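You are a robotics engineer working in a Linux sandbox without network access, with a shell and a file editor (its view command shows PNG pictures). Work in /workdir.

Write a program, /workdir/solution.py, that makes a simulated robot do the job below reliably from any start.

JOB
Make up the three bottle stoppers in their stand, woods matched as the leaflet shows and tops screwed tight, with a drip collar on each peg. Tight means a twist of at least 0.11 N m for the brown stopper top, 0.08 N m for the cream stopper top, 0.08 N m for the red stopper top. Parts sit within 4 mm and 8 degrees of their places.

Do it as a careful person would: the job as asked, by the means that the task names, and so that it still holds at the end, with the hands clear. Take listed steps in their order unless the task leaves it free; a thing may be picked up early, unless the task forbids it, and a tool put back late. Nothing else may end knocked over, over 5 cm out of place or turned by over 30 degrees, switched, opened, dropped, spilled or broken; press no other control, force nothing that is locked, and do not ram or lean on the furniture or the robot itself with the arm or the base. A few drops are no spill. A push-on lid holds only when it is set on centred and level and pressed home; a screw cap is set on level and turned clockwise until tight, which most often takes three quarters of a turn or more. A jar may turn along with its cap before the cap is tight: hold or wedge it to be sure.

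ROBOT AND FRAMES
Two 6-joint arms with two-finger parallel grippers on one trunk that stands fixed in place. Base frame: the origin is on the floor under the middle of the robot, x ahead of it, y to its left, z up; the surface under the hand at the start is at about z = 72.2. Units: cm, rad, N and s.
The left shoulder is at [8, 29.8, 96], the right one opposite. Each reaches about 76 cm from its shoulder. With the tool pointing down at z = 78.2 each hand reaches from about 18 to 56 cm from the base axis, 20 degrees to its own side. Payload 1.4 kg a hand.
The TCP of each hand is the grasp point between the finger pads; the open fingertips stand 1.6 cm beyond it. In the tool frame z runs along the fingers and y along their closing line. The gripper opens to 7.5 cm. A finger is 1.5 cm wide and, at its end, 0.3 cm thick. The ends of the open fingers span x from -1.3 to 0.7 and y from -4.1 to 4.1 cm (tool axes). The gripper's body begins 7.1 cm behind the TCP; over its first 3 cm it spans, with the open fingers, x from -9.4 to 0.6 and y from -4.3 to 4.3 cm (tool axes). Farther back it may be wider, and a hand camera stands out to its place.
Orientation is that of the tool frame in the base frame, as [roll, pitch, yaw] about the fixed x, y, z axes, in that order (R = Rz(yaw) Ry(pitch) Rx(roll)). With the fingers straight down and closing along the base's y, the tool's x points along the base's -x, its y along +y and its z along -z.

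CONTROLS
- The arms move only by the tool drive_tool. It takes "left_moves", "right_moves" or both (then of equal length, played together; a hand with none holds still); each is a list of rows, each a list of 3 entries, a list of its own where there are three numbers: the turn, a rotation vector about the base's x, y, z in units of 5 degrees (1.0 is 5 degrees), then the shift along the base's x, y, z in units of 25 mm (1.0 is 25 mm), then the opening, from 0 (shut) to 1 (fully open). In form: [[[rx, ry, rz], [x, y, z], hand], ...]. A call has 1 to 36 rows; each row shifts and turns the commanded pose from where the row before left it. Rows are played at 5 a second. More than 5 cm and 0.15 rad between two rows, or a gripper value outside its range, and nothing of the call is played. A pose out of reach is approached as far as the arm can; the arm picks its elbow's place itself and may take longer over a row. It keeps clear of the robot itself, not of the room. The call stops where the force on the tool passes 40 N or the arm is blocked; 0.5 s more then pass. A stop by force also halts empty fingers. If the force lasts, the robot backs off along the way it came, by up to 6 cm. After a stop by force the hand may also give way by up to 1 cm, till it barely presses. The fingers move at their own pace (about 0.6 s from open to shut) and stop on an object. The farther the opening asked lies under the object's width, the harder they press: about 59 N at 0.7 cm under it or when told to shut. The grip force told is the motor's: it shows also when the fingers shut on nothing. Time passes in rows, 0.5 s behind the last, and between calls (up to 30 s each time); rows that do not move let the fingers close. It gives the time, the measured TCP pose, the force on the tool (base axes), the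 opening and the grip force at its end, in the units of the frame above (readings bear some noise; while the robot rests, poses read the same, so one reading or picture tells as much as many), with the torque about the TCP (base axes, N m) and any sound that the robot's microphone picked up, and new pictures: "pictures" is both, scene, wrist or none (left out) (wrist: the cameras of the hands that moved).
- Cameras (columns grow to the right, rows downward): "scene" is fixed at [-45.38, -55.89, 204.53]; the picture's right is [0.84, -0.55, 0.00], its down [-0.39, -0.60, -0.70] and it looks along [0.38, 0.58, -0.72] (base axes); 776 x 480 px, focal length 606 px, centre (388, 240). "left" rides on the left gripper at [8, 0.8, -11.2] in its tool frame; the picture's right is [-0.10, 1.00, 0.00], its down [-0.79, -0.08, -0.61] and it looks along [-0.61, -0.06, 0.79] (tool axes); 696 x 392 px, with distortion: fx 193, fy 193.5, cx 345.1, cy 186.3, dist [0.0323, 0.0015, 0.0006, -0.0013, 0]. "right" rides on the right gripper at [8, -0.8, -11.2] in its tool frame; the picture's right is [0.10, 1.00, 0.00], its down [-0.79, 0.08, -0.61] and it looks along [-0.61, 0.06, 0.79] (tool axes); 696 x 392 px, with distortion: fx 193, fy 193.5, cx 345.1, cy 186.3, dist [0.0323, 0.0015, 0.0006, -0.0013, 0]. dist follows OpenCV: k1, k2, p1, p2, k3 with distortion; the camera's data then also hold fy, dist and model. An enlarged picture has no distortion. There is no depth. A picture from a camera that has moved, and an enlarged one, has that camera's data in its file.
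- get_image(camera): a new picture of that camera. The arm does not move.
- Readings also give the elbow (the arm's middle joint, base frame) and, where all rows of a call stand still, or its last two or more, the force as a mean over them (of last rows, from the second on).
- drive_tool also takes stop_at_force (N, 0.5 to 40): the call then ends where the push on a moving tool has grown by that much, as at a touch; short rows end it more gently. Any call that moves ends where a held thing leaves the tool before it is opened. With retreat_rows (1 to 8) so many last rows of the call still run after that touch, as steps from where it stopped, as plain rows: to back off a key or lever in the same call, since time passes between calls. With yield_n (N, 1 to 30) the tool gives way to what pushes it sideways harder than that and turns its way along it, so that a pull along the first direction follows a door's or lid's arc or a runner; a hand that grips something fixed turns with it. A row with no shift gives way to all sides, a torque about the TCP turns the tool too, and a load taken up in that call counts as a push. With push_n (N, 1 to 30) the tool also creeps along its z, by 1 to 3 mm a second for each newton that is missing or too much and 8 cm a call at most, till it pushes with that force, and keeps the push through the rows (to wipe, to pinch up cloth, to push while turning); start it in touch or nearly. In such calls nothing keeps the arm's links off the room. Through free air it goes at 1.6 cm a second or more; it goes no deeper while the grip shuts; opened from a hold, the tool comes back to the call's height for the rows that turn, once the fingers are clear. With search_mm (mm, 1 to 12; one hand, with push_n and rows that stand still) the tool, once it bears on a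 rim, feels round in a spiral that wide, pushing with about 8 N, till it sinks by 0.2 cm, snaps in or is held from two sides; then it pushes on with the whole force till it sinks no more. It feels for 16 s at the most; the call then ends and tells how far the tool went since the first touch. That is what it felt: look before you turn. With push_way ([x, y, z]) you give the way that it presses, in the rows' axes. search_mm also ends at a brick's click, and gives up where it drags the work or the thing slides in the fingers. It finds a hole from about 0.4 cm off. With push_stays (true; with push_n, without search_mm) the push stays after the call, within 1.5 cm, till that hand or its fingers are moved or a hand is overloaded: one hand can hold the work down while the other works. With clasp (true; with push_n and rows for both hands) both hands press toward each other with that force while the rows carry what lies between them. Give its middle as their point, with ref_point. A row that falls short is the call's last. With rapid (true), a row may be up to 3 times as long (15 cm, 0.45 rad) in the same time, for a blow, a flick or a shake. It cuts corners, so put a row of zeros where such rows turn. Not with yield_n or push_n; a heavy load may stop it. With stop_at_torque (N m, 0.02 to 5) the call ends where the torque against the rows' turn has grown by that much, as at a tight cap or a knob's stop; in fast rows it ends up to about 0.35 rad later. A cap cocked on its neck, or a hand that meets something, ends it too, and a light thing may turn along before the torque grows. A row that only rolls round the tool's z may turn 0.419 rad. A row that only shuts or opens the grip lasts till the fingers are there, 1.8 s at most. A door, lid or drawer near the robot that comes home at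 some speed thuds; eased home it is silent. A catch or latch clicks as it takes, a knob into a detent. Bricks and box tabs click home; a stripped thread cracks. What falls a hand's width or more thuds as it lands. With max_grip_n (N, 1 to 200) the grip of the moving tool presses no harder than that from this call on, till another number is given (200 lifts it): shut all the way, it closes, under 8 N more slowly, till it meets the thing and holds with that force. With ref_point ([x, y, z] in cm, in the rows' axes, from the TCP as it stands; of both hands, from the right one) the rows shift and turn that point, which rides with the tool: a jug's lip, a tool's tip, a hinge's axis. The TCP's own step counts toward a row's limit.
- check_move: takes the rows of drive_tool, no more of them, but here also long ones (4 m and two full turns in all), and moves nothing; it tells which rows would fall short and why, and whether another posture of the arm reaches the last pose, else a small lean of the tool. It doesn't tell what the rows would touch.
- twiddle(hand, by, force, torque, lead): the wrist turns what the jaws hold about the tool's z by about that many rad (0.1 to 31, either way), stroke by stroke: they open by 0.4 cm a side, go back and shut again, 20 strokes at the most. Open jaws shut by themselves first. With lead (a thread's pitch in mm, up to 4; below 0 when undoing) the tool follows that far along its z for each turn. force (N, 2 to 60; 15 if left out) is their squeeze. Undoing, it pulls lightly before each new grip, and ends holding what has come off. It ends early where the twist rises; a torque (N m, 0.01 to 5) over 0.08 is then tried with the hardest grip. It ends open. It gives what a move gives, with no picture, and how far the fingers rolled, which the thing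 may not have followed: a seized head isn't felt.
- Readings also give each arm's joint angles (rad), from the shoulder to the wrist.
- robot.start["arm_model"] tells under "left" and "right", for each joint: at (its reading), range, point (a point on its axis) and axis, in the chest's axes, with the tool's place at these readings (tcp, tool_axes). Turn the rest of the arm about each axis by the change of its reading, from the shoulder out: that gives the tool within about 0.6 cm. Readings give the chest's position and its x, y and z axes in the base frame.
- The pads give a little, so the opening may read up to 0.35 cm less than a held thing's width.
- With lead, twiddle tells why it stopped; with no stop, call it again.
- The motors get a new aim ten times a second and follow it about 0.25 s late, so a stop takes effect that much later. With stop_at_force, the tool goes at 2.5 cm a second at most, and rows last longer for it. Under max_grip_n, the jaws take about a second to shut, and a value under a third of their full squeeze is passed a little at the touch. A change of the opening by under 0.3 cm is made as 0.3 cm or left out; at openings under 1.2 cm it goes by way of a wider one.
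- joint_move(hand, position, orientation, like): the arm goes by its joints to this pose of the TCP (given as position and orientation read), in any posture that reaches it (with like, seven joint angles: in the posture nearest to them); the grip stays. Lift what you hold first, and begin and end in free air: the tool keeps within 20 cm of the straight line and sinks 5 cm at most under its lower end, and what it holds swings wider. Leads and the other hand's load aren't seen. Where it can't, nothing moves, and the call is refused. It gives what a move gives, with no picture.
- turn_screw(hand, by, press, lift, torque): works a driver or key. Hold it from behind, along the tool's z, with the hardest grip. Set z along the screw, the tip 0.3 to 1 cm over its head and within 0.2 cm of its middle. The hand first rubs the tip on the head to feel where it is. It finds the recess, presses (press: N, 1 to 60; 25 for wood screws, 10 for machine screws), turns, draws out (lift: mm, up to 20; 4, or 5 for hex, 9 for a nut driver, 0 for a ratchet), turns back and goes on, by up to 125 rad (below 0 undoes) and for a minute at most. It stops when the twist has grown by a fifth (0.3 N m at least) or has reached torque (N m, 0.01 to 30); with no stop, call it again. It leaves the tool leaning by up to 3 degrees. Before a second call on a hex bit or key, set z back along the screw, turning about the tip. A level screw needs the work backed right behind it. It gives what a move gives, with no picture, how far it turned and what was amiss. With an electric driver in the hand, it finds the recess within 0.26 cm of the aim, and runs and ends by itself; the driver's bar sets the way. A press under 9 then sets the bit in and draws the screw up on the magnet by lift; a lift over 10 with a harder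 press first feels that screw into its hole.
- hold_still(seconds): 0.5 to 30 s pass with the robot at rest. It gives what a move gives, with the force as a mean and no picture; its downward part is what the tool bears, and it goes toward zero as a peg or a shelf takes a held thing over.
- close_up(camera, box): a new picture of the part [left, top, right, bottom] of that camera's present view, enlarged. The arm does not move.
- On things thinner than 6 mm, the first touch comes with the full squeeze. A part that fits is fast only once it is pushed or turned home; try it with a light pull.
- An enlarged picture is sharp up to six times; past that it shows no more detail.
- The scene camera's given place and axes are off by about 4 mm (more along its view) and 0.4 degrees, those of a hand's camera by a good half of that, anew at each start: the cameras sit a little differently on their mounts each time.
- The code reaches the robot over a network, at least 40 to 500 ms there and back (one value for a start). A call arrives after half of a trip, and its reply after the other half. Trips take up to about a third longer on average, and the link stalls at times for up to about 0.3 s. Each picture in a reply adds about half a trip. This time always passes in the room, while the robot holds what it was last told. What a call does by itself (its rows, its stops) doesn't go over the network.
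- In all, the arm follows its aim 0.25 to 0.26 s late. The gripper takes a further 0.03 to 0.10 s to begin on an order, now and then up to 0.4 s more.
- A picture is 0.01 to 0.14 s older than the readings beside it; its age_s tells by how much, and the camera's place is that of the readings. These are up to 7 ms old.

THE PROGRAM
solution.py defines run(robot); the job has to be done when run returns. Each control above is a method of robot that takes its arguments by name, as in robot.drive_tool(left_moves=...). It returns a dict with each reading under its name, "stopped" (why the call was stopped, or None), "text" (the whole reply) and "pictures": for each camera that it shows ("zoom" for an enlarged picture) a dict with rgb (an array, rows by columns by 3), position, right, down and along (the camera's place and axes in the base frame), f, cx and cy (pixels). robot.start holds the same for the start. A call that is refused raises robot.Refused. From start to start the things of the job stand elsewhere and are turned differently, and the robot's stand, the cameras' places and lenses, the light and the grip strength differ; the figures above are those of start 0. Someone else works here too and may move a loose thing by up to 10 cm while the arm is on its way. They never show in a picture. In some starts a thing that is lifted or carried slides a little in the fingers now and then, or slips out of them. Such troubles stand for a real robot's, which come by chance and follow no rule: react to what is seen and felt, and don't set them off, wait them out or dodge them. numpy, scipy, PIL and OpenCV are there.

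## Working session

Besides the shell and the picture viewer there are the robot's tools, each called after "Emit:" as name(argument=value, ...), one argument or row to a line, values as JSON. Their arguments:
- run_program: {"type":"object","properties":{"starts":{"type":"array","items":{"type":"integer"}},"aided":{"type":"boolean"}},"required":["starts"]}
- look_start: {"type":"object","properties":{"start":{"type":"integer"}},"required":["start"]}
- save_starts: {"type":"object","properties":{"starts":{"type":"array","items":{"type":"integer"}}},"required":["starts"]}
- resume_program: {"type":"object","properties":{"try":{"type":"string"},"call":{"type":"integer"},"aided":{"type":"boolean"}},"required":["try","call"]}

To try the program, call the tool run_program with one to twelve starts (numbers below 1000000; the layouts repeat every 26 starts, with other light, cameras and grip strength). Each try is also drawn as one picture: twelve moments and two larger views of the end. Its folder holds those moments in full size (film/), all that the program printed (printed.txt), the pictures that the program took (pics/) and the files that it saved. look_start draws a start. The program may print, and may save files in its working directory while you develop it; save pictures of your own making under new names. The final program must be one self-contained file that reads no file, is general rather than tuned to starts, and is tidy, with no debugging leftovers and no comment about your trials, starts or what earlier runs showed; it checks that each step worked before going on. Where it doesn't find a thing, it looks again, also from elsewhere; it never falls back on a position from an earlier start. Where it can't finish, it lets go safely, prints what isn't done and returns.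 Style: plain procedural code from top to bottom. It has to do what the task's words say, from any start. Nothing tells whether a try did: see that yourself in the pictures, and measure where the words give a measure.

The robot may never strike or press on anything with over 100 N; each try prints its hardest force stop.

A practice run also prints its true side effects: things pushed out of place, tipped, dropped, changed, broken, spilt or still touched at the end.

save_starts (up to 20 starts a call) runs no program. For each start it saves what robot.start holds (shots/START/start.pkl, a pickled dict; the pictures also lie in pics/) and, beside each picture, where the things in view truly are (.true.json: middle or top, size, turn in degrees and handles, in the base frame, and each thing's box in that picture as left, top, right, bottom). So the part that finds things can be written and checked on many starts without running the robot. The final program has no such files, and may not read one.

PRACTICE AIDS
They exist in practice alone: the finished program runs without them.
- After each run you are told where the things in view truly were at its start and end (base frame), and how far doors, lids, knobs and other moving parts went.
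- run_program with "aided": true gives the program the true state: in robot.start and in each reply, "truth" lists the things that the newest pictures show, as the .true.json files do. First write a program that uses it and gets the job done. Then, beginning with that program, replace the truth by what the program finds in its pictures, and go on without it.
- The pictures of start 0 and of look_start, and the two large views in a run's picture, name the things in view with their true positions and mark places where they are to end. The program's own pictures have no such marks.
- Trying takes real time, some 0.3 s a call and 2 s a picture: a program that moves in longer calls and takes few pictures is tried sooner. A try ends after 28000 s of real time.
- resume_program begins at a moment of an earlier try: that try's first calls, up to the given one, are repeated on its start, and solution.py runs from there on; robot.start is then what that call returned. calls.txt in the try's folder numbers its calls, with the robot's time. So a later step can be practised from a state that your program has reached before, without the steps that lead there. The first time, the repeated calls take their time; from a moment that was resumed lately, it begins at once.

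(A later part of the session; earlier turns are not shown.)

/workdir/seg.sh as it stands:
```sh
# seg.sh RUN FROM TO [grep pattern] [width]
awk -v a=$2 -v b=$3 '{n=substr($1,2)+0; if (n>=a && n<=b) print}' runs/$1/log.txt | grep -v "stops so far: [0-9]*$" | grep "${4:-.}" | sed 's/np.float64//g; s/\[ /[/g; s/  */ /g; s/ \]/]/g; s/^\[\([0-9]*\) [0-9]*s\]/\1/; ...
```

Emit:
run_program(
  starts=[26,27,28,31,38,40,42,43,46,51],
  aided=true,
)

```text
start 26: the program ran to its end; ended at 1294 s after 962 calls; force stops 1, the hardest at 40 N; side effects: none; picture: runs/039_start26/film.png
truly, at the start (base frame, cm): steel stopper cone middle [54.1, 33.6, 77.3], turned -18.0 degrees; cream spacer ring middle [44.3, 46.9, 74.2], turned -46.0 degrees; steel stopper cone middle [40.3, 36.2, 77.3], turned -43.0 degrees; red spacer ring middle [29.1, 31.7, 74.2], turned 33.0 degrees; steel stopper cone middle [35.2, 28.2, 77.3], turned 175.0 degrees; brown spacer ring middle [46.9, 40.3, 74.2], turned -141.0 degrees; wide drip collar middle [32.8, -7.1, 74.4], turned 80.0 degrees; wide drip collar middle [45.7, -27.2, 74.4], turned -5.0 degrees; brown stopper top middle [61.3, 18.2, 73.9], turned 68.0 degrees; cream stopper top middle [56.6, -8.5, 75.1], turned 32.0 degrees; red stopper top middle [31.0, 4.0, 75.2], turned 62.0 degrees; stopper parts board middle [42.5, 9.0, 74.8], turned -90.0 degrees; walnut stopper stand middle [48.5, 9.0, 76.7], turned -90.0 degrees
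truly, at the end (base frame, cm): steel stopper cone middle [48.6, 9.0, 77.7], turned -138.0 degrees; cream spacer ring middle [48.5, 14.9, 79.8], turned -71.0 degrees; steel stopper cone middle [48.6, 3.2, 77.7], turned -111.0 degrees; red spacer ring middle [48.6, 9.0, 79.8], turned 34.0 degrees; steel stopper cone middle [48.6, 14.9, 77.7], turned 57.0 degrees; brown spacer ring middle [48.6, 3.3, 79.8], turned 53.0 degrees; wide drip collar middle [48.5, 19.9, 78.6], turned 120.0 degrees; wide drip collar middle [48.5, -1.9, 78.6], turned -25.0 degrees; brown stopper top middle [48.6, 14.9, 82.8], turned -75.0 degrees; cream stopper top middle [48.6, 9.0, 83.4], turned 118.0 degrees; red stopper top middle [48.6, 3.2, 82.4], turned 73.0 degrees
Trying again: the left arm was stopped: stopped in row 4 (left hand): the held thing left the tool; the commanded pose is now the measured one.
The steel cone slipped out of the fingers.
Trying again: the red top is not where it was.
Trying again: the cream top is not where it was.
Trying again: no clear way for the arm.
Trying again: the cream top is not where it was.
Trying again: the left arm was stopped: stopped in row 2 (left hand): the force on the tool passed its limit at 40 N (the readings are from after the stop); the commanded pose is now the measured one.
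Trying again: the cream top is not where it was.
Trying again: no clear way for the arm.
Not done: the middle top.

start 27: the program ran to its end; ended at 1036 s after 712 calls; force stops 0; side effects: none; picture: runs/039_start27/film.png
truly, at the start (base frame, cm): steel stopper cone middle [48.3, 36.5, 77.3], turned 18.0 degrees; cream spacer ring middle [60.7, 21.2, 74.2], turned -101.0 degrees; steel stopper cone middle [60.6, 27.0, 77.3], turned 140.0 degrees; red spacer ring middle [57.5, 36.0, 74.2], turned 178.0 degrees; steel stopper cone middle [36.5, 20.0, 77.3], turned 3.0 degrees; brown spacer ring middle [36.9, 26.2, 74.2], turned 100.0 degrees; wide drip collar middle [32.6, -2.1, 74.4], turned -160.0 degrees; wide drip collar middle [62.1, -13.0, 74.4], turned 90.0 degrees; brown stopper top middle [55.3, -19.8, 75.1], turned -159.0 degrees; cream stopper top middle [44.2, 6.1, 75.1], turned 91.0 degrees; red stopper top middle [34.4, -29.6, 75.2], turned 3.0 degrees; stopper parts board middle [47.5, -1.0, 74.8], turned -90.0 degrees; walnut stopper stand middle [53.5, -1.0, 76.7], turned -90.0 degrees
truly, at the end (base frame, cm): steel stopper cone middle [53.5, -6.8, 77.7], turned -13.0 degrees; cream spacer ring middle [53.6, 4.8, 79.8], turned 142.0 degrees; steel stopper cone middle [53.5, -1.0, 77.7], turned 169.0 degrees; red spacer ring middle [53.5, -1.0, 79.8], turned -109.0 degrees; steel stopper cone middle [53.6, 4.8, 77.7], turned 12.0 degrees; brown spacer ring middle [53.5, -6.8, 79.8], turned -43.0 degrees; wide drip collar middle [53.6, -11.9, 78.6], turned 141.0 degrees; wide drip collar middle [53.6, 9.8, 78.6], turned 1.0 degrees; brown stopper top middle [53.6, 4.8, 82.8], turned -170.0 degrees; cream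 stopper top middle [53.5, -1.0, 83.0], turned -135.0 degrees; red stopper top middle [53.5, -6.8, 82.4], turned 77.0 degrees
All three stoppers are made up, and both collars are on their pegs.

start 28: the program ran to its end; ended at 1024 s after 735 calls; force stops 0; side effects: none; picture: runs/039_start28/film.png
truly, at the start (base frame, cm): steel stopper cone middle [30.4, 22.8, 77.3], turned -42.0 degrees; cream spacer ring middle [37.8, 29.7, 74.2], turned -80.0 degrees; steel stopper cone middle [44.1, 37.2, 77.3], turned 25.0 degrees; red spacer ring middle [57.6, 20.4, 74.2], turned 48.0 degrees; steel stopper cone middle [50.1, 33.1, 77.3], turned 126.0 degrees; brown spacer ring middle [43.9, 24.9, 74.2], turned -14.0 degrees; wide drip collar middle [49.3, -41.7, 74.2], turned 159.0 degrees; wide drip collar middle [28.9, -31.2, 74.4], turned -2.0 degrees; brown stopper top middle [32.2, -16.6, 75.1], turned -25.0 degrees; cream stopper top middle [31.8, -23.3, 75.1], turned -4.0 degrees; red stopper top middle [43.9, -31.1, 75.2], turned -103.0 degrees; stopper parts board middle [42.5, -1.0, 74.8], turned -90.0 degrees; walnut stopper stand middle [48.5, -1.0, 76.7], turned -90.0 degrees
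truly, at the end (base frame, cm): steel stopper cone middle [48.5, 4.8, 77.7], turned -56.0 degrees; cream spacer ring middle [48.5, 4.7, 79.8], turned -46.0 degrees; steel stopper cone middle [48.5, -6.8, 77.7], turned 65.0 degrees; red spacer ring middle [48.7, -1.1, 79.8], turned -21.0 degrees; steel stopper cone middle [48.6, -1.1, 77.7], turned 164.0 degrees; brown spacer ring middle [48.6, -6.8, 79.8], turned -138.0 degrees; wide drip collar middle [48.5, 9.8, 78.6], turned -132.0 degrees; wide drip collar middle [48.5, -12.0, 78.6], turned -98.0 degrees; brown stopper top middle [48.5, 4.8, 82.8], turned -156.0 degrees; cream stopper top middle [48.6, -1.1, 83.0], turned -127.0 degrees; red stopper top middle [48.5, -6.8, 82.4], turned -101.0 degrees
All three stoppers are made up, and both collars are on their pegs.

start 31: the program ran to its end; ended at 973 s after 739 calls; force stops 0; side effects: none; picture: runs/039_start31/film.png
truly, at the start (base frame, cm): steel stopper cone middle [56.6, 18.6, 77.3], turned 104.0 degrees; cream spacer ring middle [38.9, 35.2, 74.2], turned 58.0 degrees; steel stopper cone middle [53.7, 35.0, 77.3], turned 63.0 degrees; red spacer ring middle [27.4, 34.8, 74.2], turned -54.0 degrees; steel stopper cone middle [42.9, 25.9, 77.3], turned 171.0 degrees; brown spacer ring middle [56.4, 23.9, 74.2], turned 175.0 degrees; wide drip collar middle [31.6, -39.4, 74.4], turned -85.0 degrees; wide drip collar middle [27.3, -8.8, 74.4], turned 179.0 degrees; brown stopper top middle [35.9, -3.2, 75.1], turned 10.0 degrees; cream stopper top middle [45.1, -33.0, 75.1], turned 113.0 degrees; red stopper top middle [56.6, -13.6, 75.2], turned 156.0 degrees; stopper parts board middle [42.5, -1.0, 74.8], turned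 -90.0 degrees; walnut stopper stand middle [48.5, -1.0, 76.7], turned -90.0 degrees
truly, at the end (base frame, cm): steel stopper cone middle [48.4, -6.8, 77.7], turned 59.0 degrees; cream spacer ring middle [48.5, 4.8, 79.8], turned 162.0 degrees; steel stopper cone middle [48.5, 4.8, 77.7], turned -34.0 degrees; red spacer ring middle [48.6, -1.0, 79.8], turned -134.0 degrees; steel stopper cone middle [48.5, -1.0, 77.7], turned 69.0 degrees; brown spacer ring middle [48.5, -6.8, 79.8], turned -104.0 degrees; wide drip collar middle [48.4, 9.9, 78.6], turned 26.0 degrees; wide drip collar middle [48.5, -11.8, 78.6], turned 50.0 degrees; brown stopper top middle [48.5, 4.8, 82.8], turned -161.0 degrees; cream stopper top middle [48.5, -1.0, 83.0], turned -164.0 degrees; red stopper top middle [48.4, -6.8, 82.4], turned 160.0 degrees
All three stoppers are made up, and both collars are on their pegs.

start 38: the program ran to its end; ended at 1011 s after 739 calls; force stops 0; side effects: none; picture: runs/039_start38/film.png
truly, at the start (base frame, cm): steel stopper cone middle [46.6, 44.8, 77.3], turned -10.0 degrees; cream spacer ring middle [44.9, 35.0, 74.2], turned 80.0 degrees; steel stopper cone middle [56.4, 40.3, 77.3], turned 30.0 degrees; red spacer ring middle [54.3, 45.5, 74.2], turned -132.0 degrees; steel stopper cone middle [59.0, 34.8, 77.3], turned -18.0 degrees; brown spacer ring middle [50.0, 38.5, 74.2], turned 159.0 degrees; wide drip collar middle [49.6, -31.8, 74.1], turned -100.0 degrees; wide drip collar middle [64.3, -4.6, 74.1], turned -40.0 degrees; brown stopper top middle [49.7, -19.9, 75.1], turned 136.0 degrees; cream stopper top middle [38.3, 9.2, 75.1], turned 71.0 degrees; red stopper top middle [58.4, -28.9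, 75.2], turned 104.0 degrees
truly, at the end (base frame, cm): steel stopper cone middle [53.4, 8.9, 77.7], turned -146.0 degrees; cream spacer ring middle [53.4, 14.8, 79.8], turned 113.0 degrees; steel stopper cone middle [53.4, 3.1, 77.7], turned 102.0 degrees; red spacer ring middle [53.4, 8.9, 79.8], turned -62.0 degrees; brown spacer ring middle [53.4, 3.1, 79.8], turned -7.0 degrees; wide drip collar middle [53.4, 19.8, 78.6], turned -107.0 degrees; wide drip collar middle [53.5, -2.0, 78.6], turned -12.0 degrees; brown stopper top middle [53.4, 14.8, 82.8], turned 0.0 degrees; cream stopper top middle [53.4, 8.9, 83.0], turned -161.0 degrees; red stopper top middle [53.4, 3.1, 82.4], turned 146.0 degrees
All three stoppers are made up, and both collars are on their pegs.

start 40: the program ran to its end; ended at 1042 s after 749 calls; force stops 0; side effects: none; picture: runs/039_start40/film.png
truly, at the start (base frame, cm): steel stopper cone middle [49.0, 28.0, 77.3], turned 70.0 degrees; cream spacer ring middle [49.1, 22.6, 74.2], turned -108.0 degrees; steel stopper cone middle [36.6, 30.8, 77.3], turned -114.0 degrees; red spacer ring middle [58.1, 23.5, 74.2], turned -80.0 degrees; steel stopper cone middle [40.8, 20.5, 77.3], turned 32.0 degrees; brown spacer ring middle [34.8, 18.8, 74.2], turned 121.0 degrees; wide drip collar middle [36.1, -28.9, 74.4], turned 27.0 degrees; wide drip collar middle [32.0, -18.0, 74.4], turned -91.0 degrees; brown stopper top middle [66.5, -1.5, 73.9], turned -8.0 degrees; cream stopper top middle [51.0, -31.0, 75.1], turned -132.0 degrees; red stopper top middle [52.6, -39.0, 75.2], turned 66.0 degrees; stopper parts board middle [47.5, -6.0, 74.8], turned -90.0 degrees; walnut stopper stand middle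 [53.5, -6.0, 76.7], turned -90.0 degrees
truly, at the end (base frame, cm): steel stopper cone middle [53.7, -12.0, 77.7], turned 24.0 degrees; cream spacer ring middle [53.7, -0.4, 79.8], turned -140.0 degrees; steel stopper cone middle [53.7, -6.2, 77.7], turned -34.0 degrees; red spacer ring middle [53.8, -6.2, 79.8], turned -44.0 degrees; steel stopper cone middle [53.7, -0.4, 77.7], turned 171.0 degrees; brown spacer ring middle [53.7, -12.0, 79.8], turned -90.0 degrees; wide drip collar middle [53.6, 4.7, 78.6], turned 7.0 degrees; wide drip collar middle [53.6, -17.1, 78.6], turned 105.0 degrees; brown stopper top middle [53.7, -0.4, 82.8], turned -45.0 degrees; cream stopper top middle [53.7, -6.2, 83.0], turned 134.0 degrees; red stopper top middle [53.7, -12.0, 82.4], turned 75.0 degrees; plywood offcut middle [-14.8, 60.0, 74.9], turned 3.0 degrees
All three stoppers are made up, and both collars are on their pegs.

start 42: the program ran to its end; ended at 995 s after 726 calls; force stops 0; side effects: none; picture: runs/039_start42/film.png
truly, at the start (base frame, cm): steel stopper cone middle [46.9, 33.3, 77.3], turned 75.0 degrees; cream spacer ring middle [29.9, 30.8, 74.2], turned -173.0 degrees; steel stopper cone middle [52.5, 30.5, 77.3], turned -154.0 degrees; red spacer ring middle [52.2, 39.4, 74.2], turned 95.0 degrees; steel stopper cone middle [28.9, 42.9, 77.3], turned -56.0 degrees; brown spacer ring middle [31.7, 37.7, 74.2], turned -176.0 degrees; wide drip collar middle [32.5, -16.0, 74.4], turned -170.0 degrees; wide drip collar middle [56.1, -19.5, 74.4], turned -139.0 degrees; brown stopper top middle [30.8, -33.0, 75.1], turned 85.0 degrees; cream stopper top middle [29.7, -3.3, 75.1], turned 83.0 degrees; red stopper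 top middle [30.7, 8.9, 75.2], turned -32.0 degrees; stopper parts board middle [42.5, 4.0, 74.8], turned -90.0 degrees; walnut stopper stand middle [48.5, 4.0, 76.7], turned -90.0 degrees
truly, at the end (base frame, cm): steel stopper cone middle [48.4, -1.8, 77.7], turned -11.0 degrees; cream spacer ring middle [48.5, 9.8, 79.8], turned 159.0 degrees; steel stopper cone middle [48.4, 9.8, 77.7], turned 33.0 degrees; red spacer ring middle [48.5, 4.0, 79.8], turned 160.0 degrees; steel stopper cone middle [48.5, 4.0, 77.7], turned -28.0 degrees; brown spacer ring middle [48.5, -1.8, 79.8], turned -159.0 degrees; wide drip collar middle [48.4, -6.9, 78.6], turned 30.0 degrees; wide drip collar middle [48.5, 15.0, 78.6], turned -88.0 degrees; brown stopper top middle [48.4, 9.8, 82.8], turned -147.0 degrees; cream stopper top middle [48.5, 4.0, 83.0], turned -57.0 degrees; red stopper top middle [48.4, -1.8, 82.4], turned -37.0 degrees
All three stoppers are made up, and both collars are on their pegs.

start 43: the program ran to its end; ended at 950 s after 726 calls; force stops 0; side effects: none; picture: runs/039_start43/film.png
truly, at the start (base frame, cm): steel stopper cone middle [55.1, 31.3, 77.3], turned -92.0 degrees; cream spacer ring middle [64.3, 23.0, 73.8], turned -60.0 degrees; steel stopper cone middle [35.6, 42.7, 77.3], turned -170.0 degrees; red spacer ring middle [42.8, 30.0, 74.2], turned 81.0 degrees; steel stopper cone middle [67.5, 32.2, 73.4], turned -86.0 degrees; brown spacer ring middle [54.5, 40.8, 74.2], turned -49.0 degrees; wide drip collar middle [30.6, -15.2, 74.1], turned 18.0 degrees; wide drip collar middle [55.1, -33.6, 74.4], turned 70.0 degrees; brown stopper top middle [33.8, -4.1, 75.1], turned -89.0 degrees;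 cream stopper top middle [54.3, -19.7, 75.1], turned -145.0 degrees; red stopper top middle [39.9, -35.7, 75.2], turned 41.0 degrees; stopper parts board middle [47.5, 4.0, 74.8], turned -90.0 degrees; walnut stopper stand middle [53.5, 4.0, 76.7], turned -90.0 degrees
truly, at the end (base frame, cm): steel stopper cone middle [53.6, 3.9, 77.7], turned -57.0 degrees; cream spacer ring middle [53.7, 9.8, 79.8], turned 45.0 degrees; steel stopper cone middle [53.5, -1.8, 77.7], turned -104.0 degrees; red spacer ring middle [53.7, 3.9, 79.8], turned -41.0 degrees; steel stopper cone middle [53.6, 9.8, 77.7], turned -35.0 degrees; brown spacer ring middle [53.6, -1.8, 79.8], turned 109.0 degrees; wide drip collar middle [53.5, -6.9, 78.6], turned -35.0 degrees; wide drip collar middle [53.6, 14.9, 78.6], turned -9.0 degrees; brown stopper top middle [53.6, 9.8, 82.8], turned -169.0 degrees; cream stopper top middle [53.6, 3.9, 83.0], turned 148.0 degrees; red stopper top middle [53.5, -1.8, 82.4], turned 134.0 degrees
Trying again: the cream ring is not where it was.
All three stoppers are made up, and both collars are on their pegs.

start 46: the program ran to its end; ended at 919 s after 737 calls; force stops 0; side effects: none; picture: runs/039_start46/film.png
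truly, at the start (base frame, cm): steel stopper cone middle [32.7, 46.1, 77.3], turned 58.0 degrees; cream spacer ring middle [43.1, 37.3, 74.2], turned -35.0 degrees; steel stopper cone middle [28.0, 38.8, 77.3], turned -166.0 degrees; red spacer ring middle [49.3, 36.6, 74.2], turned 146.0 degrees; steel stopper cone middle [43.5, 47.9, 77.3], turned -147.0 degrees; brown spacer ring middle [57.8, 35.5, 74.2], turned -111.0 degrees; wide drip collar middle [49.3, -21.0, 74.4], turned -97.0 degrees; wide drip collar middle [37.3, -14.5, 74.4], turned 28.0 degrees; brown stopper top middle [53.3, -11.9, 75.1], turned 25.0 degrees; cream stopper top middle [63.6, 2.3, 73.8], turned 157.0 degrees; red stopper top middle [57.8, -4.6, 75.2], turned 16.0 degrees; stopper parts board middle [42.5, 9.0, 74.8], turned -90.0 degrees; walnut stopper stand middle [48.5, 9.0, 76.7], turned -90.0 degrees
truly, at the end (base frame, cm): steel stopper cone middle [48.4, 3.2, 77.7], turned 8.0 degrees; cream spacer ring middle [48.4, 14.7, 79.8], turned 113.0 degrees; steel stopper cone middle [48.4, 9.0, 77.7], turned -8.0 degrees; red spacer ring middle [48.4, 9.1, 79.8], turned -60.0 degrees; steel stopper cone middle [48.4, 14.8, 77.7], turned -16.0 degrees; brown spacer ring middle [48.4, 3.2, 79.8], turned -29.0 degrees; wide drip collar middle [48.3, -1.9, 78.6], turned -7.0 degrees; wide drip collar middle [48.4, 19.8, 78.6], turned -2.0 degrees; brown stopper top middle [48.4, 14.8, 82.8], turned -43.0 degrees; cream stopper top middle [48.4, 9.0, 83.0], turned 15.0 degrees; red stopper top middle [48.4, 3.2, 82.4], turned 27.0 degrees
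Trying again: the brown top is not where it was.
Trying again: the cream top is not where it was.
All three stoppers are made up, and both collars are on their pegs.

start 51: the program ran to its end; ended at 882 s after 727 calls; force stops 0; side effects: none; picture: runs/039_start51/film.png
truly, at the start (base frame, cm): steel stopper cone middle [53.0, 30.3, 77.3], turned 102.0 degrees; cream spacer ring middle [69.3, 20.6, 73.8], turned -73.0 degrees; steel stopper cone middle [40.0, 36.5, 77.3], turned 11.0 degrees; red spacer ring middle [51.7, 35.2, 74.2], turned -154.0 degrees; steel stopper cone middle [63.5, 24.4, 77.3], turned 140.0 degrees; brown spacer ring middle [43.5, 27.5, 74.2], turned -10.0 degrees; wide drip collar middle [58.5, -32.8, 74.4], turned -69.0 degrees; wide drip collar middle [47.0, -40.9, 74.4], turned 80.0 degrees; brown stopper top middle [47.3, -26.0, 75.1], turned -123.0 degrees; cream stopper top middle [72.0, -12.5, 73.8], turned 14.0 degrees; red stopper top middle [39.4, -11.4, 75.2], turned -170.0 degrees; stopper parts board middle [52.5, -1.0, 74.8], turned -90.0 degrees; walnut stopper stand middle [58.5, -1.0, 76.7], turned -90.0 degrees
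truly, at the end (base frame, cm): steel stopper cone middle [58.2, -0.9, 77.7], turned 12.0 degrees; cream spacer ring middle [58.3, 4.9, 79.8], turned 151.0 degrees; steel stopper cone middle [58.3, -6.6, 77.7], turned 58.0 degrees; red spacer ring middle [58.3, -0.9, 79.8], turned 119.0 degrees; steel stopper cone middle [58.2, 5.0, 77.7], turned -165.0 degrees; brown spacer ring middle [58.3, -6.6, 79.8], turned -164.0 degrees; wide drip collar middle [58.3, -11.7, 78.6], turned -77.0 degrees; wide drip collar middle [58.2, 10.1, 78.6], turned 38.0 degrees; brown stopper top middle [58.2, 5.0, 82.8], turned 174.0 degrees; cream stopper top middle [58.2, -0.9, 83.0], turned -70.0 degrees; red stopper top middle [58.3, -6.6, 82.4], turned -173.0 degrees; plywood offcut middle [-9.8, 65.0, 74.9], turned 3.0 degrees
Trying again: the red collar is not where it was.
All three stoppers are made up, and both collars are on their pegs.
```

```bash
cd /workdir; python brief.py 039 | sed 's/ L p1//g; s/ R p1//g' | cut -c1-900 | head -40
```

```text
== runs/039_start26 961 1289s | 143:r.stecon L [!!152 left arm in row 4 (left hand): held thing left tool; commanded pose is now ] | 269:m.stecon | 296:l.stecon | 322:r.stecon L(3.64) put | 367:r.brorin | 395:m.redrin | 421:l.crerin L p3 | 466:r.redtop L [!!469 red top is not where it was] | 492:m.cretop R(3.64) [!!496 cream top is not where it was] | 506:l.brotop L(3.27) put s7:0.2 p1 | 638:r.redtop <666 route 97.17> [!!666 no clear way for arm] p1 | 685:r.looredsto L s7:0.27 p1 | 775:m.cretop L(5.52) <775 route 15.33> [!!778 cream top is not where it was] [!!779 left arm in row 2 (left hand): force on tool passed its limit at 40 N (read] | 790:m.cretop R(6.27) put [!!808 cream top is not where it was] | 819:m.cretop L(4.17) put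 <866 route 61.56> [!!866 no clear way for arm] p1 | 885:l.redcol | 911:r.redcol
== runs/039_start27 711 1028s | 90:r.stecon | 116:m.stecon | 143:l.stecon | 169:r.brorin | 196:m.redrin | 222:l.crerin | 248:l.brotop R(3.36) put s7:0.25 p1 | 376:m.cretop L(3.65) L(4.35) put s7:0.31 p1 | 508:r.redtop s7:0.41 p1 | 615:l.redcol R(4.0) put | 660:r.redcol
== runs/039_start28 734 1016s | 106:r.stecon | 133:m.stecon | 160:l.stecon | 186:r.brorin L p4 | 241:m.redrin L p2 | 275:l.crerin | 301:l.brotop R(2.21) p1 s7:0.22 p1 | 409:m.cretop R s7:0.4 p1 | 520:r.redtop R p4 s7:0.31 p1 | 656:l.redcol R(2.67) p1 | 682:r.redcol
== runs/039_start31 738 968s | 107:r.stecon | 136:m.stecon | 162:l.stecon | 188:r.brorin | 216:m.redrin | 242:l.crerin | 268:l.brotop s7:0.26 p1 | 378:m.cretop R(3.64) put R p4 s7:0.34 p1 | 534:r.redtop s6:0.39 p1 | 637:l.redcol R(3.01) put | 682:r.redcol
== runs/039_start38 738 1006s | 95:r.stecon | 125:m.stecon | 152:l.stecon | 182:r.brorin L p2 | 215:m.redrin | 246:l.crerin | 272:l.brotop R(3.1) put s7:0.21 p1 | 404:m.cretop R p3 s6:0.25 p1 | 529:r.redtop s7:0.26 p1 | 637:l.redcol R(3.02) put | 683:r.redcol
== runs/039_start40 748 1034s | 96:r.stecon | 124:m.stecon | 154:l.stecon | 180:m.redrin | 207:l.crerin | 233:r.brorin R p3 | 279:m.cretop R(3.64) put s7:0.43 p1 | 405:r.redtop R p4 s6:0.37 p1 | 539:l.brotop R(12.77) <539 route 53.14> put <549 route 51.53> s7:0.38 p1 | 667:r.redcol | 694:l.redcol
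== runs/039_start42 725 990s | 85:r.stecon | 111:m.stecon | 138:l.stecon | 168:r.brorin | 195:m.redrin L p2 | 229:l.crerin L p2 | 263:l.brotop R(3.35) put s7:0.3 p1 | 392:m.cretop R(3.64) put s7:0.26 p1 | 518:r.redtop s6:0.44 p1 | 627:l.redcol R(3.01) put | 672:r.redcol
== runs/039_start43 725 945s | 83:r.stecon | 109:m.stecon | 139:l.stecon L(6.04) put | 184:r.brorin | 211:m.redrin L(2.54) p1 | 237:l.crerin L(2.49) [!!240 cream ring is not where it was] | 250:l.crerin L(4.03) p1 | 276:m.cretop R(3.64) put s6:0.29 p1 | 400:r.redtop s7:0.38 p1 | 509:l.brotop L p2 s7:0.28 p1 | 627:l.redcol R(3.24) put | 673:r.redcol
== runs/039_start46 736 914s | 91:r.stecon | 118:m.stecon | 144:l.stecon | 170:r.brorin | 196:m.redrin | 222:l.crerin | 249:l.brotop R(3.02) put L [!!272 brown top is not where it was] | 294:r.redtop R p2 s7:0.23 p1 | 410:l.brotop s7:0.26 p1 | 519:m.cretop R(13.85) put [!!538 cream top is not where it was] | 549:m.cretop s7:0.28 p1 | 659:r.redcol | 686:l.redcol
== runs/039_start51 726 877s | 89:r.stecon | 116:m.stecon | 145:l.stecon | 171:r.brorin | 200:m.redrin L(2.26) p1 | 226:l.crerin L(6.7) p1 | 252:l.brotop s9:0.24 p1 | 371:r.redtop s7:0.31 p1 | 479:m.cretop R(11.84) put s6:0.27 p1 | 601:l.redcol R(3.36) put | 646:r.redcol R [!!650 red collar is not where it was] | 673:r.redcol
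```

```bash
cd /workdir && grep -n "STEP\|TROUBLE" runs/039_start26/log.txt | cut -c1-140
```

```text
70:[143 197s] STEP 0 right steel cone
79:[152 215s] TROUBLE the left arm was stopped: stopped in row 4 (left hand): the held thing left the tool; the commanded pose is now the me
133:[269 346s] STEP 0 middle steel cone
163:[296 383s] STEP 0 left steel cone
189:[322 414s] STEP 0 right steel cone
233:[367 468s] STEP 1 right brown ring
263:[395 498s] STEP 1 middle red ring
289:[421 531s] STEP 1 left cream ring
336:[466 576s] STEP 2 right red top
340:[469 589s] TROUBLE the red top is not where it was
354:[492 612s] STEP 2 middle cream top
358:[496 635s] TROUBLE the cream top is not where it was
369:[506 646s] STEP 2 left brown top
450:[638 855s] STEP 2 right red top
477:[666 890s] TROUBLE no clear way for the arm
499:[685 908s] STEP 2 right loose red stopper
546:[775 1053s] STEP 2 middle cream top
554:[778 1059s] TROUBLE the cream top is not where it was
558:[779 1062s] TROUBLE the left arm was stopped: stopped in row 2 (left hand): the force on the tool passed its limit at 40 N (the readings
568:[790 1079s] STEP 2 middle cream top
583:[808 1101s] TROUBLE the cream top is not where it was
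592:[819 1117s] STEP 2 middle cream top
636:[866 1183s] TROUBLE no clear way for the arm
660:[885 1198s] STEP 3 left red collar
686:[911 1227s] STEP 3 right red collar
```

```bash
cd /workdir && sh seg.sh 039_start26 638 686 . 190 | grep -v "sight\|steer\|   at" | head -60; echo ....; sh seg.sh 039_start26 775 886 . 190 | grep -v "sight\|steer\|   at" | head -80
```

```text
638 SEATED? tight brown stopper left [(.51), (.55), (.16), (.13), (.17)] 132 [.09 .14 -.07] .56 err [-.1 -. .05] tilt .0/0
638 rss 305 cpu 143
638 option cream top middle left 4.25
638 option red top right left .09
638 STEP 2 right red top
638 PLAN red top left .09 h-21 l20 opening 4.86 stations 0
641 confirm red top [(.54)] 78 moved [-.1 -.1 -.01] err [.06 -.06 -.02] tilt .5/0
645 gripped 3.3 of 3.36 waist [.03 -.07 .75]
648 hold red top .55 72 slid [.12 -.03 -.05] [.43 -.2 -.15] err [-.02 -.08 -.02] tilt .3/1 ray [.66 -.31 -.68]
648 seating .08 h-10 l19 detour 2.0
651 hold red top .57 72 slid [-.03 -.02 -.02] [.06 .05 -.02] err [.01 .09 .03] tilt .4/1 ray [.71 -.19 -.68]
651 stand .73 151 [.05 .03 -.07 -.11 .05 .07]
652 entry .36 27 [.03 .03 .02] nominal [.09 .07 -.04]
655 hold red top .59 72 slid [-.02 .1 -.04] [.05 .14 -.01] err [-.01 .08 .] tilt .4/1 ray [.7 -.19 -.69]
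655 stand .71 152 [.06 .07 -.07 -.06 .02 .06]
656 entry .28 19 [.04 .04 .03] nominal [.12 .12 -.03]
658 peck 0 from [-.2 -.04 .37]
659 at [.06 .06 -.64]
661 stroke 120 [-.02 -.16 -.68]
665 LIFTED? [.66 .75 .06 .07] err [.02 -.04 .06] tilt 4.7/6
665 meeting [32. -6. 105. -9. 9.] .54 .56
666 route left 97.17
666 TROUBLE no clear way for the arm
666 rss 305 cpu 150
669 hold loose red stopper .57 190 slid [-.03 -.05 .09] [-.09 .55 .04] err [-.02 -.18 .] tilt 5.3/6 ray [-.32 -.41 -.86]
672 hold loose red stopper .53 190 slid [.11 -.01 -.04] [-.22 .09 .08] err [.07 .09 -.06] tilt 1.0/1 ray [.48 -.22 -.85]
672 stand .78 128 [.06 .07 -.06 . .05 .14]
673 entry .53 62 [.02 .07 .1] nominal [.09 .14 .03]
676 hold loose red stopper .53 190 slid [.17 .02 .15] [-.08 .28 .03] err [.13 .17 -.09] tilt .2/0 ray [.49 -.23 -.84]
676 stand .77 124 [.06 .16 -.09 -.01 .06 .26]
677 entry .53 63 [.05 .06 .12] nominal [.14 .22 .04]
679 peck 0 from [-.19 -.01 .61]
680 at [.18 .07 -.68]
681 home [-.02 -. -3.68] .12
685 SEATED? loose red stopper right [(.48), (.47), (.47), (.18), (.2)] 134 [.25 .15 -.03] .98 err [-.1 . .05] tilt .0/0
685 rss 305 cpu 153
685 option cream top middle left 6.34
685 option loose red stopper right left .09
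685 STEP 2 right loose red stopper
685 PLAN loose red stopper left .09 h-0 l20 opening 4.9 stations 0
....
775 SEATED? tight red stopper right [(.56), (.57), (.56), (.21), (.14)] 128 [.2 .08 -.07] .53 err [-.1 . .05] tilt .0/0
775 rss 305 cpu 161
775 STEP 2 middle cream top
775 PLAN cream top left 5.52 h72 l-32 c-20 opening 4.84 stations 350
775 route left 15.33
777 follow None .05 68 [-.01 .15 -.01 -. -. -.13]
777 follow (2, 2, .15) .52 72 [2.11 -1. .02 -.09 .01 -1.39]
777 follow (11, 11, .4) .52 72 [2.12 -1. .03 -.1 .01 -1.4]
778 confirm cream top [(.1), (.08)] 42 moved [1.17 -.51 .11] err [1.65 -.64 .18] tilt 88.8/90
778 TROUBLE the cream top is not where it was
778 rss 305 cpu 165
779 force left [3.2 -1.2 -2.7] q [.5 1.38 .53 .79 1.12 1.75] w 4.82
779 call drive_tool {} STOPPED stopped in row 2 (left hand): the force on the tool passed its limit at 40 N (the readings are from after the stop); the commanded pose is now the measured one
779 TROUBLE the left arm was stopped: stopped in row 2 (left hand): the force on the tool passed its limit at 40 N (the readings are from after the stop); the commanded pose is now the measu
779 rss 305 cpu 165
780 force left [-3.6 16.9 -1.4] q [.5 1.31 .53 .85 1.12 1.75] w 4.82
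790 cand cream cream top [14.93 -17.71 1.75] 89.39 .27 True
790 found cream cream top [14.93 -17.71 1.75] axis [.3 .95 .01] merit .27
790 cand cream cream top [14.93 -17.71 1.74] 89.4 .27 False
790 rss 305 cpu 166
790 STEP 2 middle cream top
790 PLAN cream top right 6.27 h72 l11 c-20 opening 4.85 stations 350
793 confirm cream top [(.84), (.4)] 79 moved [-.02 -.09 .04] err [-.1 -. .09] tilt 89.6/90
797 gripped 3.22 of 3.35 waist [-.14 .09 .89]
800 hold cream top .72 83 slid [-.12 .12 .08] [.03 .69 .19] err [-.1 .1 .05] tilt 9.6/91 ray [.37 .51 -.78]
800 seating inf h-20 l100 detour 4.49
800 PUT DOWN cream top h61 l10 c-10 [-1.72 -.52 1.7]
808 confirm cream top [(.17), (.06)] 79 moved [1.34 -.64 -.14] err [.01 .14 -.14] tilt 85.5/90
808 TROUBLE the cream top is not where it was
808 rss 305 cpu 169
819 cand cream cream top [-9.4 -1.24 1.67] 89.5 .4 True
819 found cream cream top [-9.4 -1.24 1.67] axis [.5 .86 .01] merit .4
819 cand cream cream top [-9.54 -1.58 1.71] 82.3 -.1 False
819 rss 305 cpu 170
819 STEP 2 middle cream top
819 PLAN cream top left 4.17 h-120 l53 c10 opening 4.85 stations 350
821 follow None .42 15 [.09 .13 -.09 .05 -. .58]
821 follow (2, 2, .15) .56 38 [-1.8 1.3 .06 -.06 .02 7.87]
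821 follow (11, 11, .4) .56 38 [-1.79 1.27 .06 -.05 .02 7.85]
822 confirm cream top [(.67), (.26)] 53 moved [.09 -.04 -.13] err [.09 .02 -.16] tilt 9.4/90
826 gripped 3.18 of 3.35 waist [.04 -.14 1.03]
829 hold cream top .84 38 slid [.04 .02 -.01] [.41 .04 .32] err [.14 .1 -.07] tilt 9.2/90 ray [-.54 -.84 -.07]
829 seating inf h170 l-38 detour 3.03
829 PUT DOWN cream top h70 l-38 [-11. 33. 2.45]
837 confirm cream top [(.93)] 38 moved [. -.01 .04] err [-.1 .19 .09] tilt .0/0
837 PLAN cream top left .03 h-70 l10 opening 4.85 stations 0
840 confirm cream top [(.89)] 55 moved [.14 -.16 .] err [.04 .03 .09] tilt .0/0
844 gripped 3.23 of 3.35 waist [-.1 -.1 .73]
847 hold cream top .7 59 slid [.03 -.05 .24] [-.13 1.28 .02] err [.07 -.12 -.12] tilt 1.0/1 ray [.16 -.62 -.77]
847 seating .03 h-0 l11 detour 2.0
850 hold cream top .75 59 slid [.01 .08 .02] [.13 -.14 -.02] err [.09 -.02 -.13] tilt 1.7/2 ray [.64 -.1 -.76]
850 stand .74 183 [.01 .02 -.09 -.04 .03 -.05]
851 entry .4 27 [.04 .04 .02] nominal [.05 .06 -.07]
854 hold cream top .75 59 slid [.04 .02 .05] [-.04 .68 .01] err [.08 -.06 -.05] tilt .8/1 ray [.63 -.08 -.77]
854 stand .74 174 [.02 -.03 -.07 -.01 -.01 -.1]
855 entry .48 17 [. -.01 .] nominal [.03 -.04 -.07]
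858 peck 0 from [-.06 .03 .68]
859 at [.02 . -.87]
861 stroke 120 [-.05 -.06 -.64]
865 LIFTED? [.53 .68 . .07] err [-.08 -.03 -.08] tilt 1.5/2
865 meeting [32. -2. 11. -9. 9.] .47 .51
866 route left 61.56
866 TROUBLE no clear way for the arm
866 rss 305 cpu 177
869 hold loose cream stopper .47 167 slid [-.12 .01 -.16] [-.71 -3.07 .14] err [-.05 -.17 .1] tilt 3.4/2 ray [-.27 -.38 -.88]
872 hold loose cream stopper .57 169 slid [.09 -.2 .22] [.88 1.8 -.15] err [.09 -.06 .] tilt 2.9/3 ray [-.3 -.32 -.9]
872 stand .66 46 [-.15 .07 -.04 .03 -.03 -.1]
873 entry .34 35 [.22 -.13 -.05] nominal [.07 -.06 -.09]
876 hold loose cream stopper .52 169 slid [-.04 .15 -.06] [-.36 .29 .07] err [.1 .08 -.08] tilt .8/1 ray [-.28 -.36 -.89]
876 stand .65 106 [.12 .01 -.07 .04 .02 .05]
877 entry .56 34 [. .04 .05] nominal [.13 .05 -.02]
879 peck 0 from [.02 .01 .59]
880 at [.36 -. -1.1]
881 home [.05 .01 -4.] -.2
885 SEATED? loose cream stopper middle [(.61), (.64), (.65), (.3), (.12)] 109 [.18 -.09 .05] .35 err [-.1 . .05] tilt .0/0
885 rss 305 cpu 179
885 option red collar left left .01
885 option red collar left left 1.91
885 option red collar right right .17
885 option red collar right right .17
```

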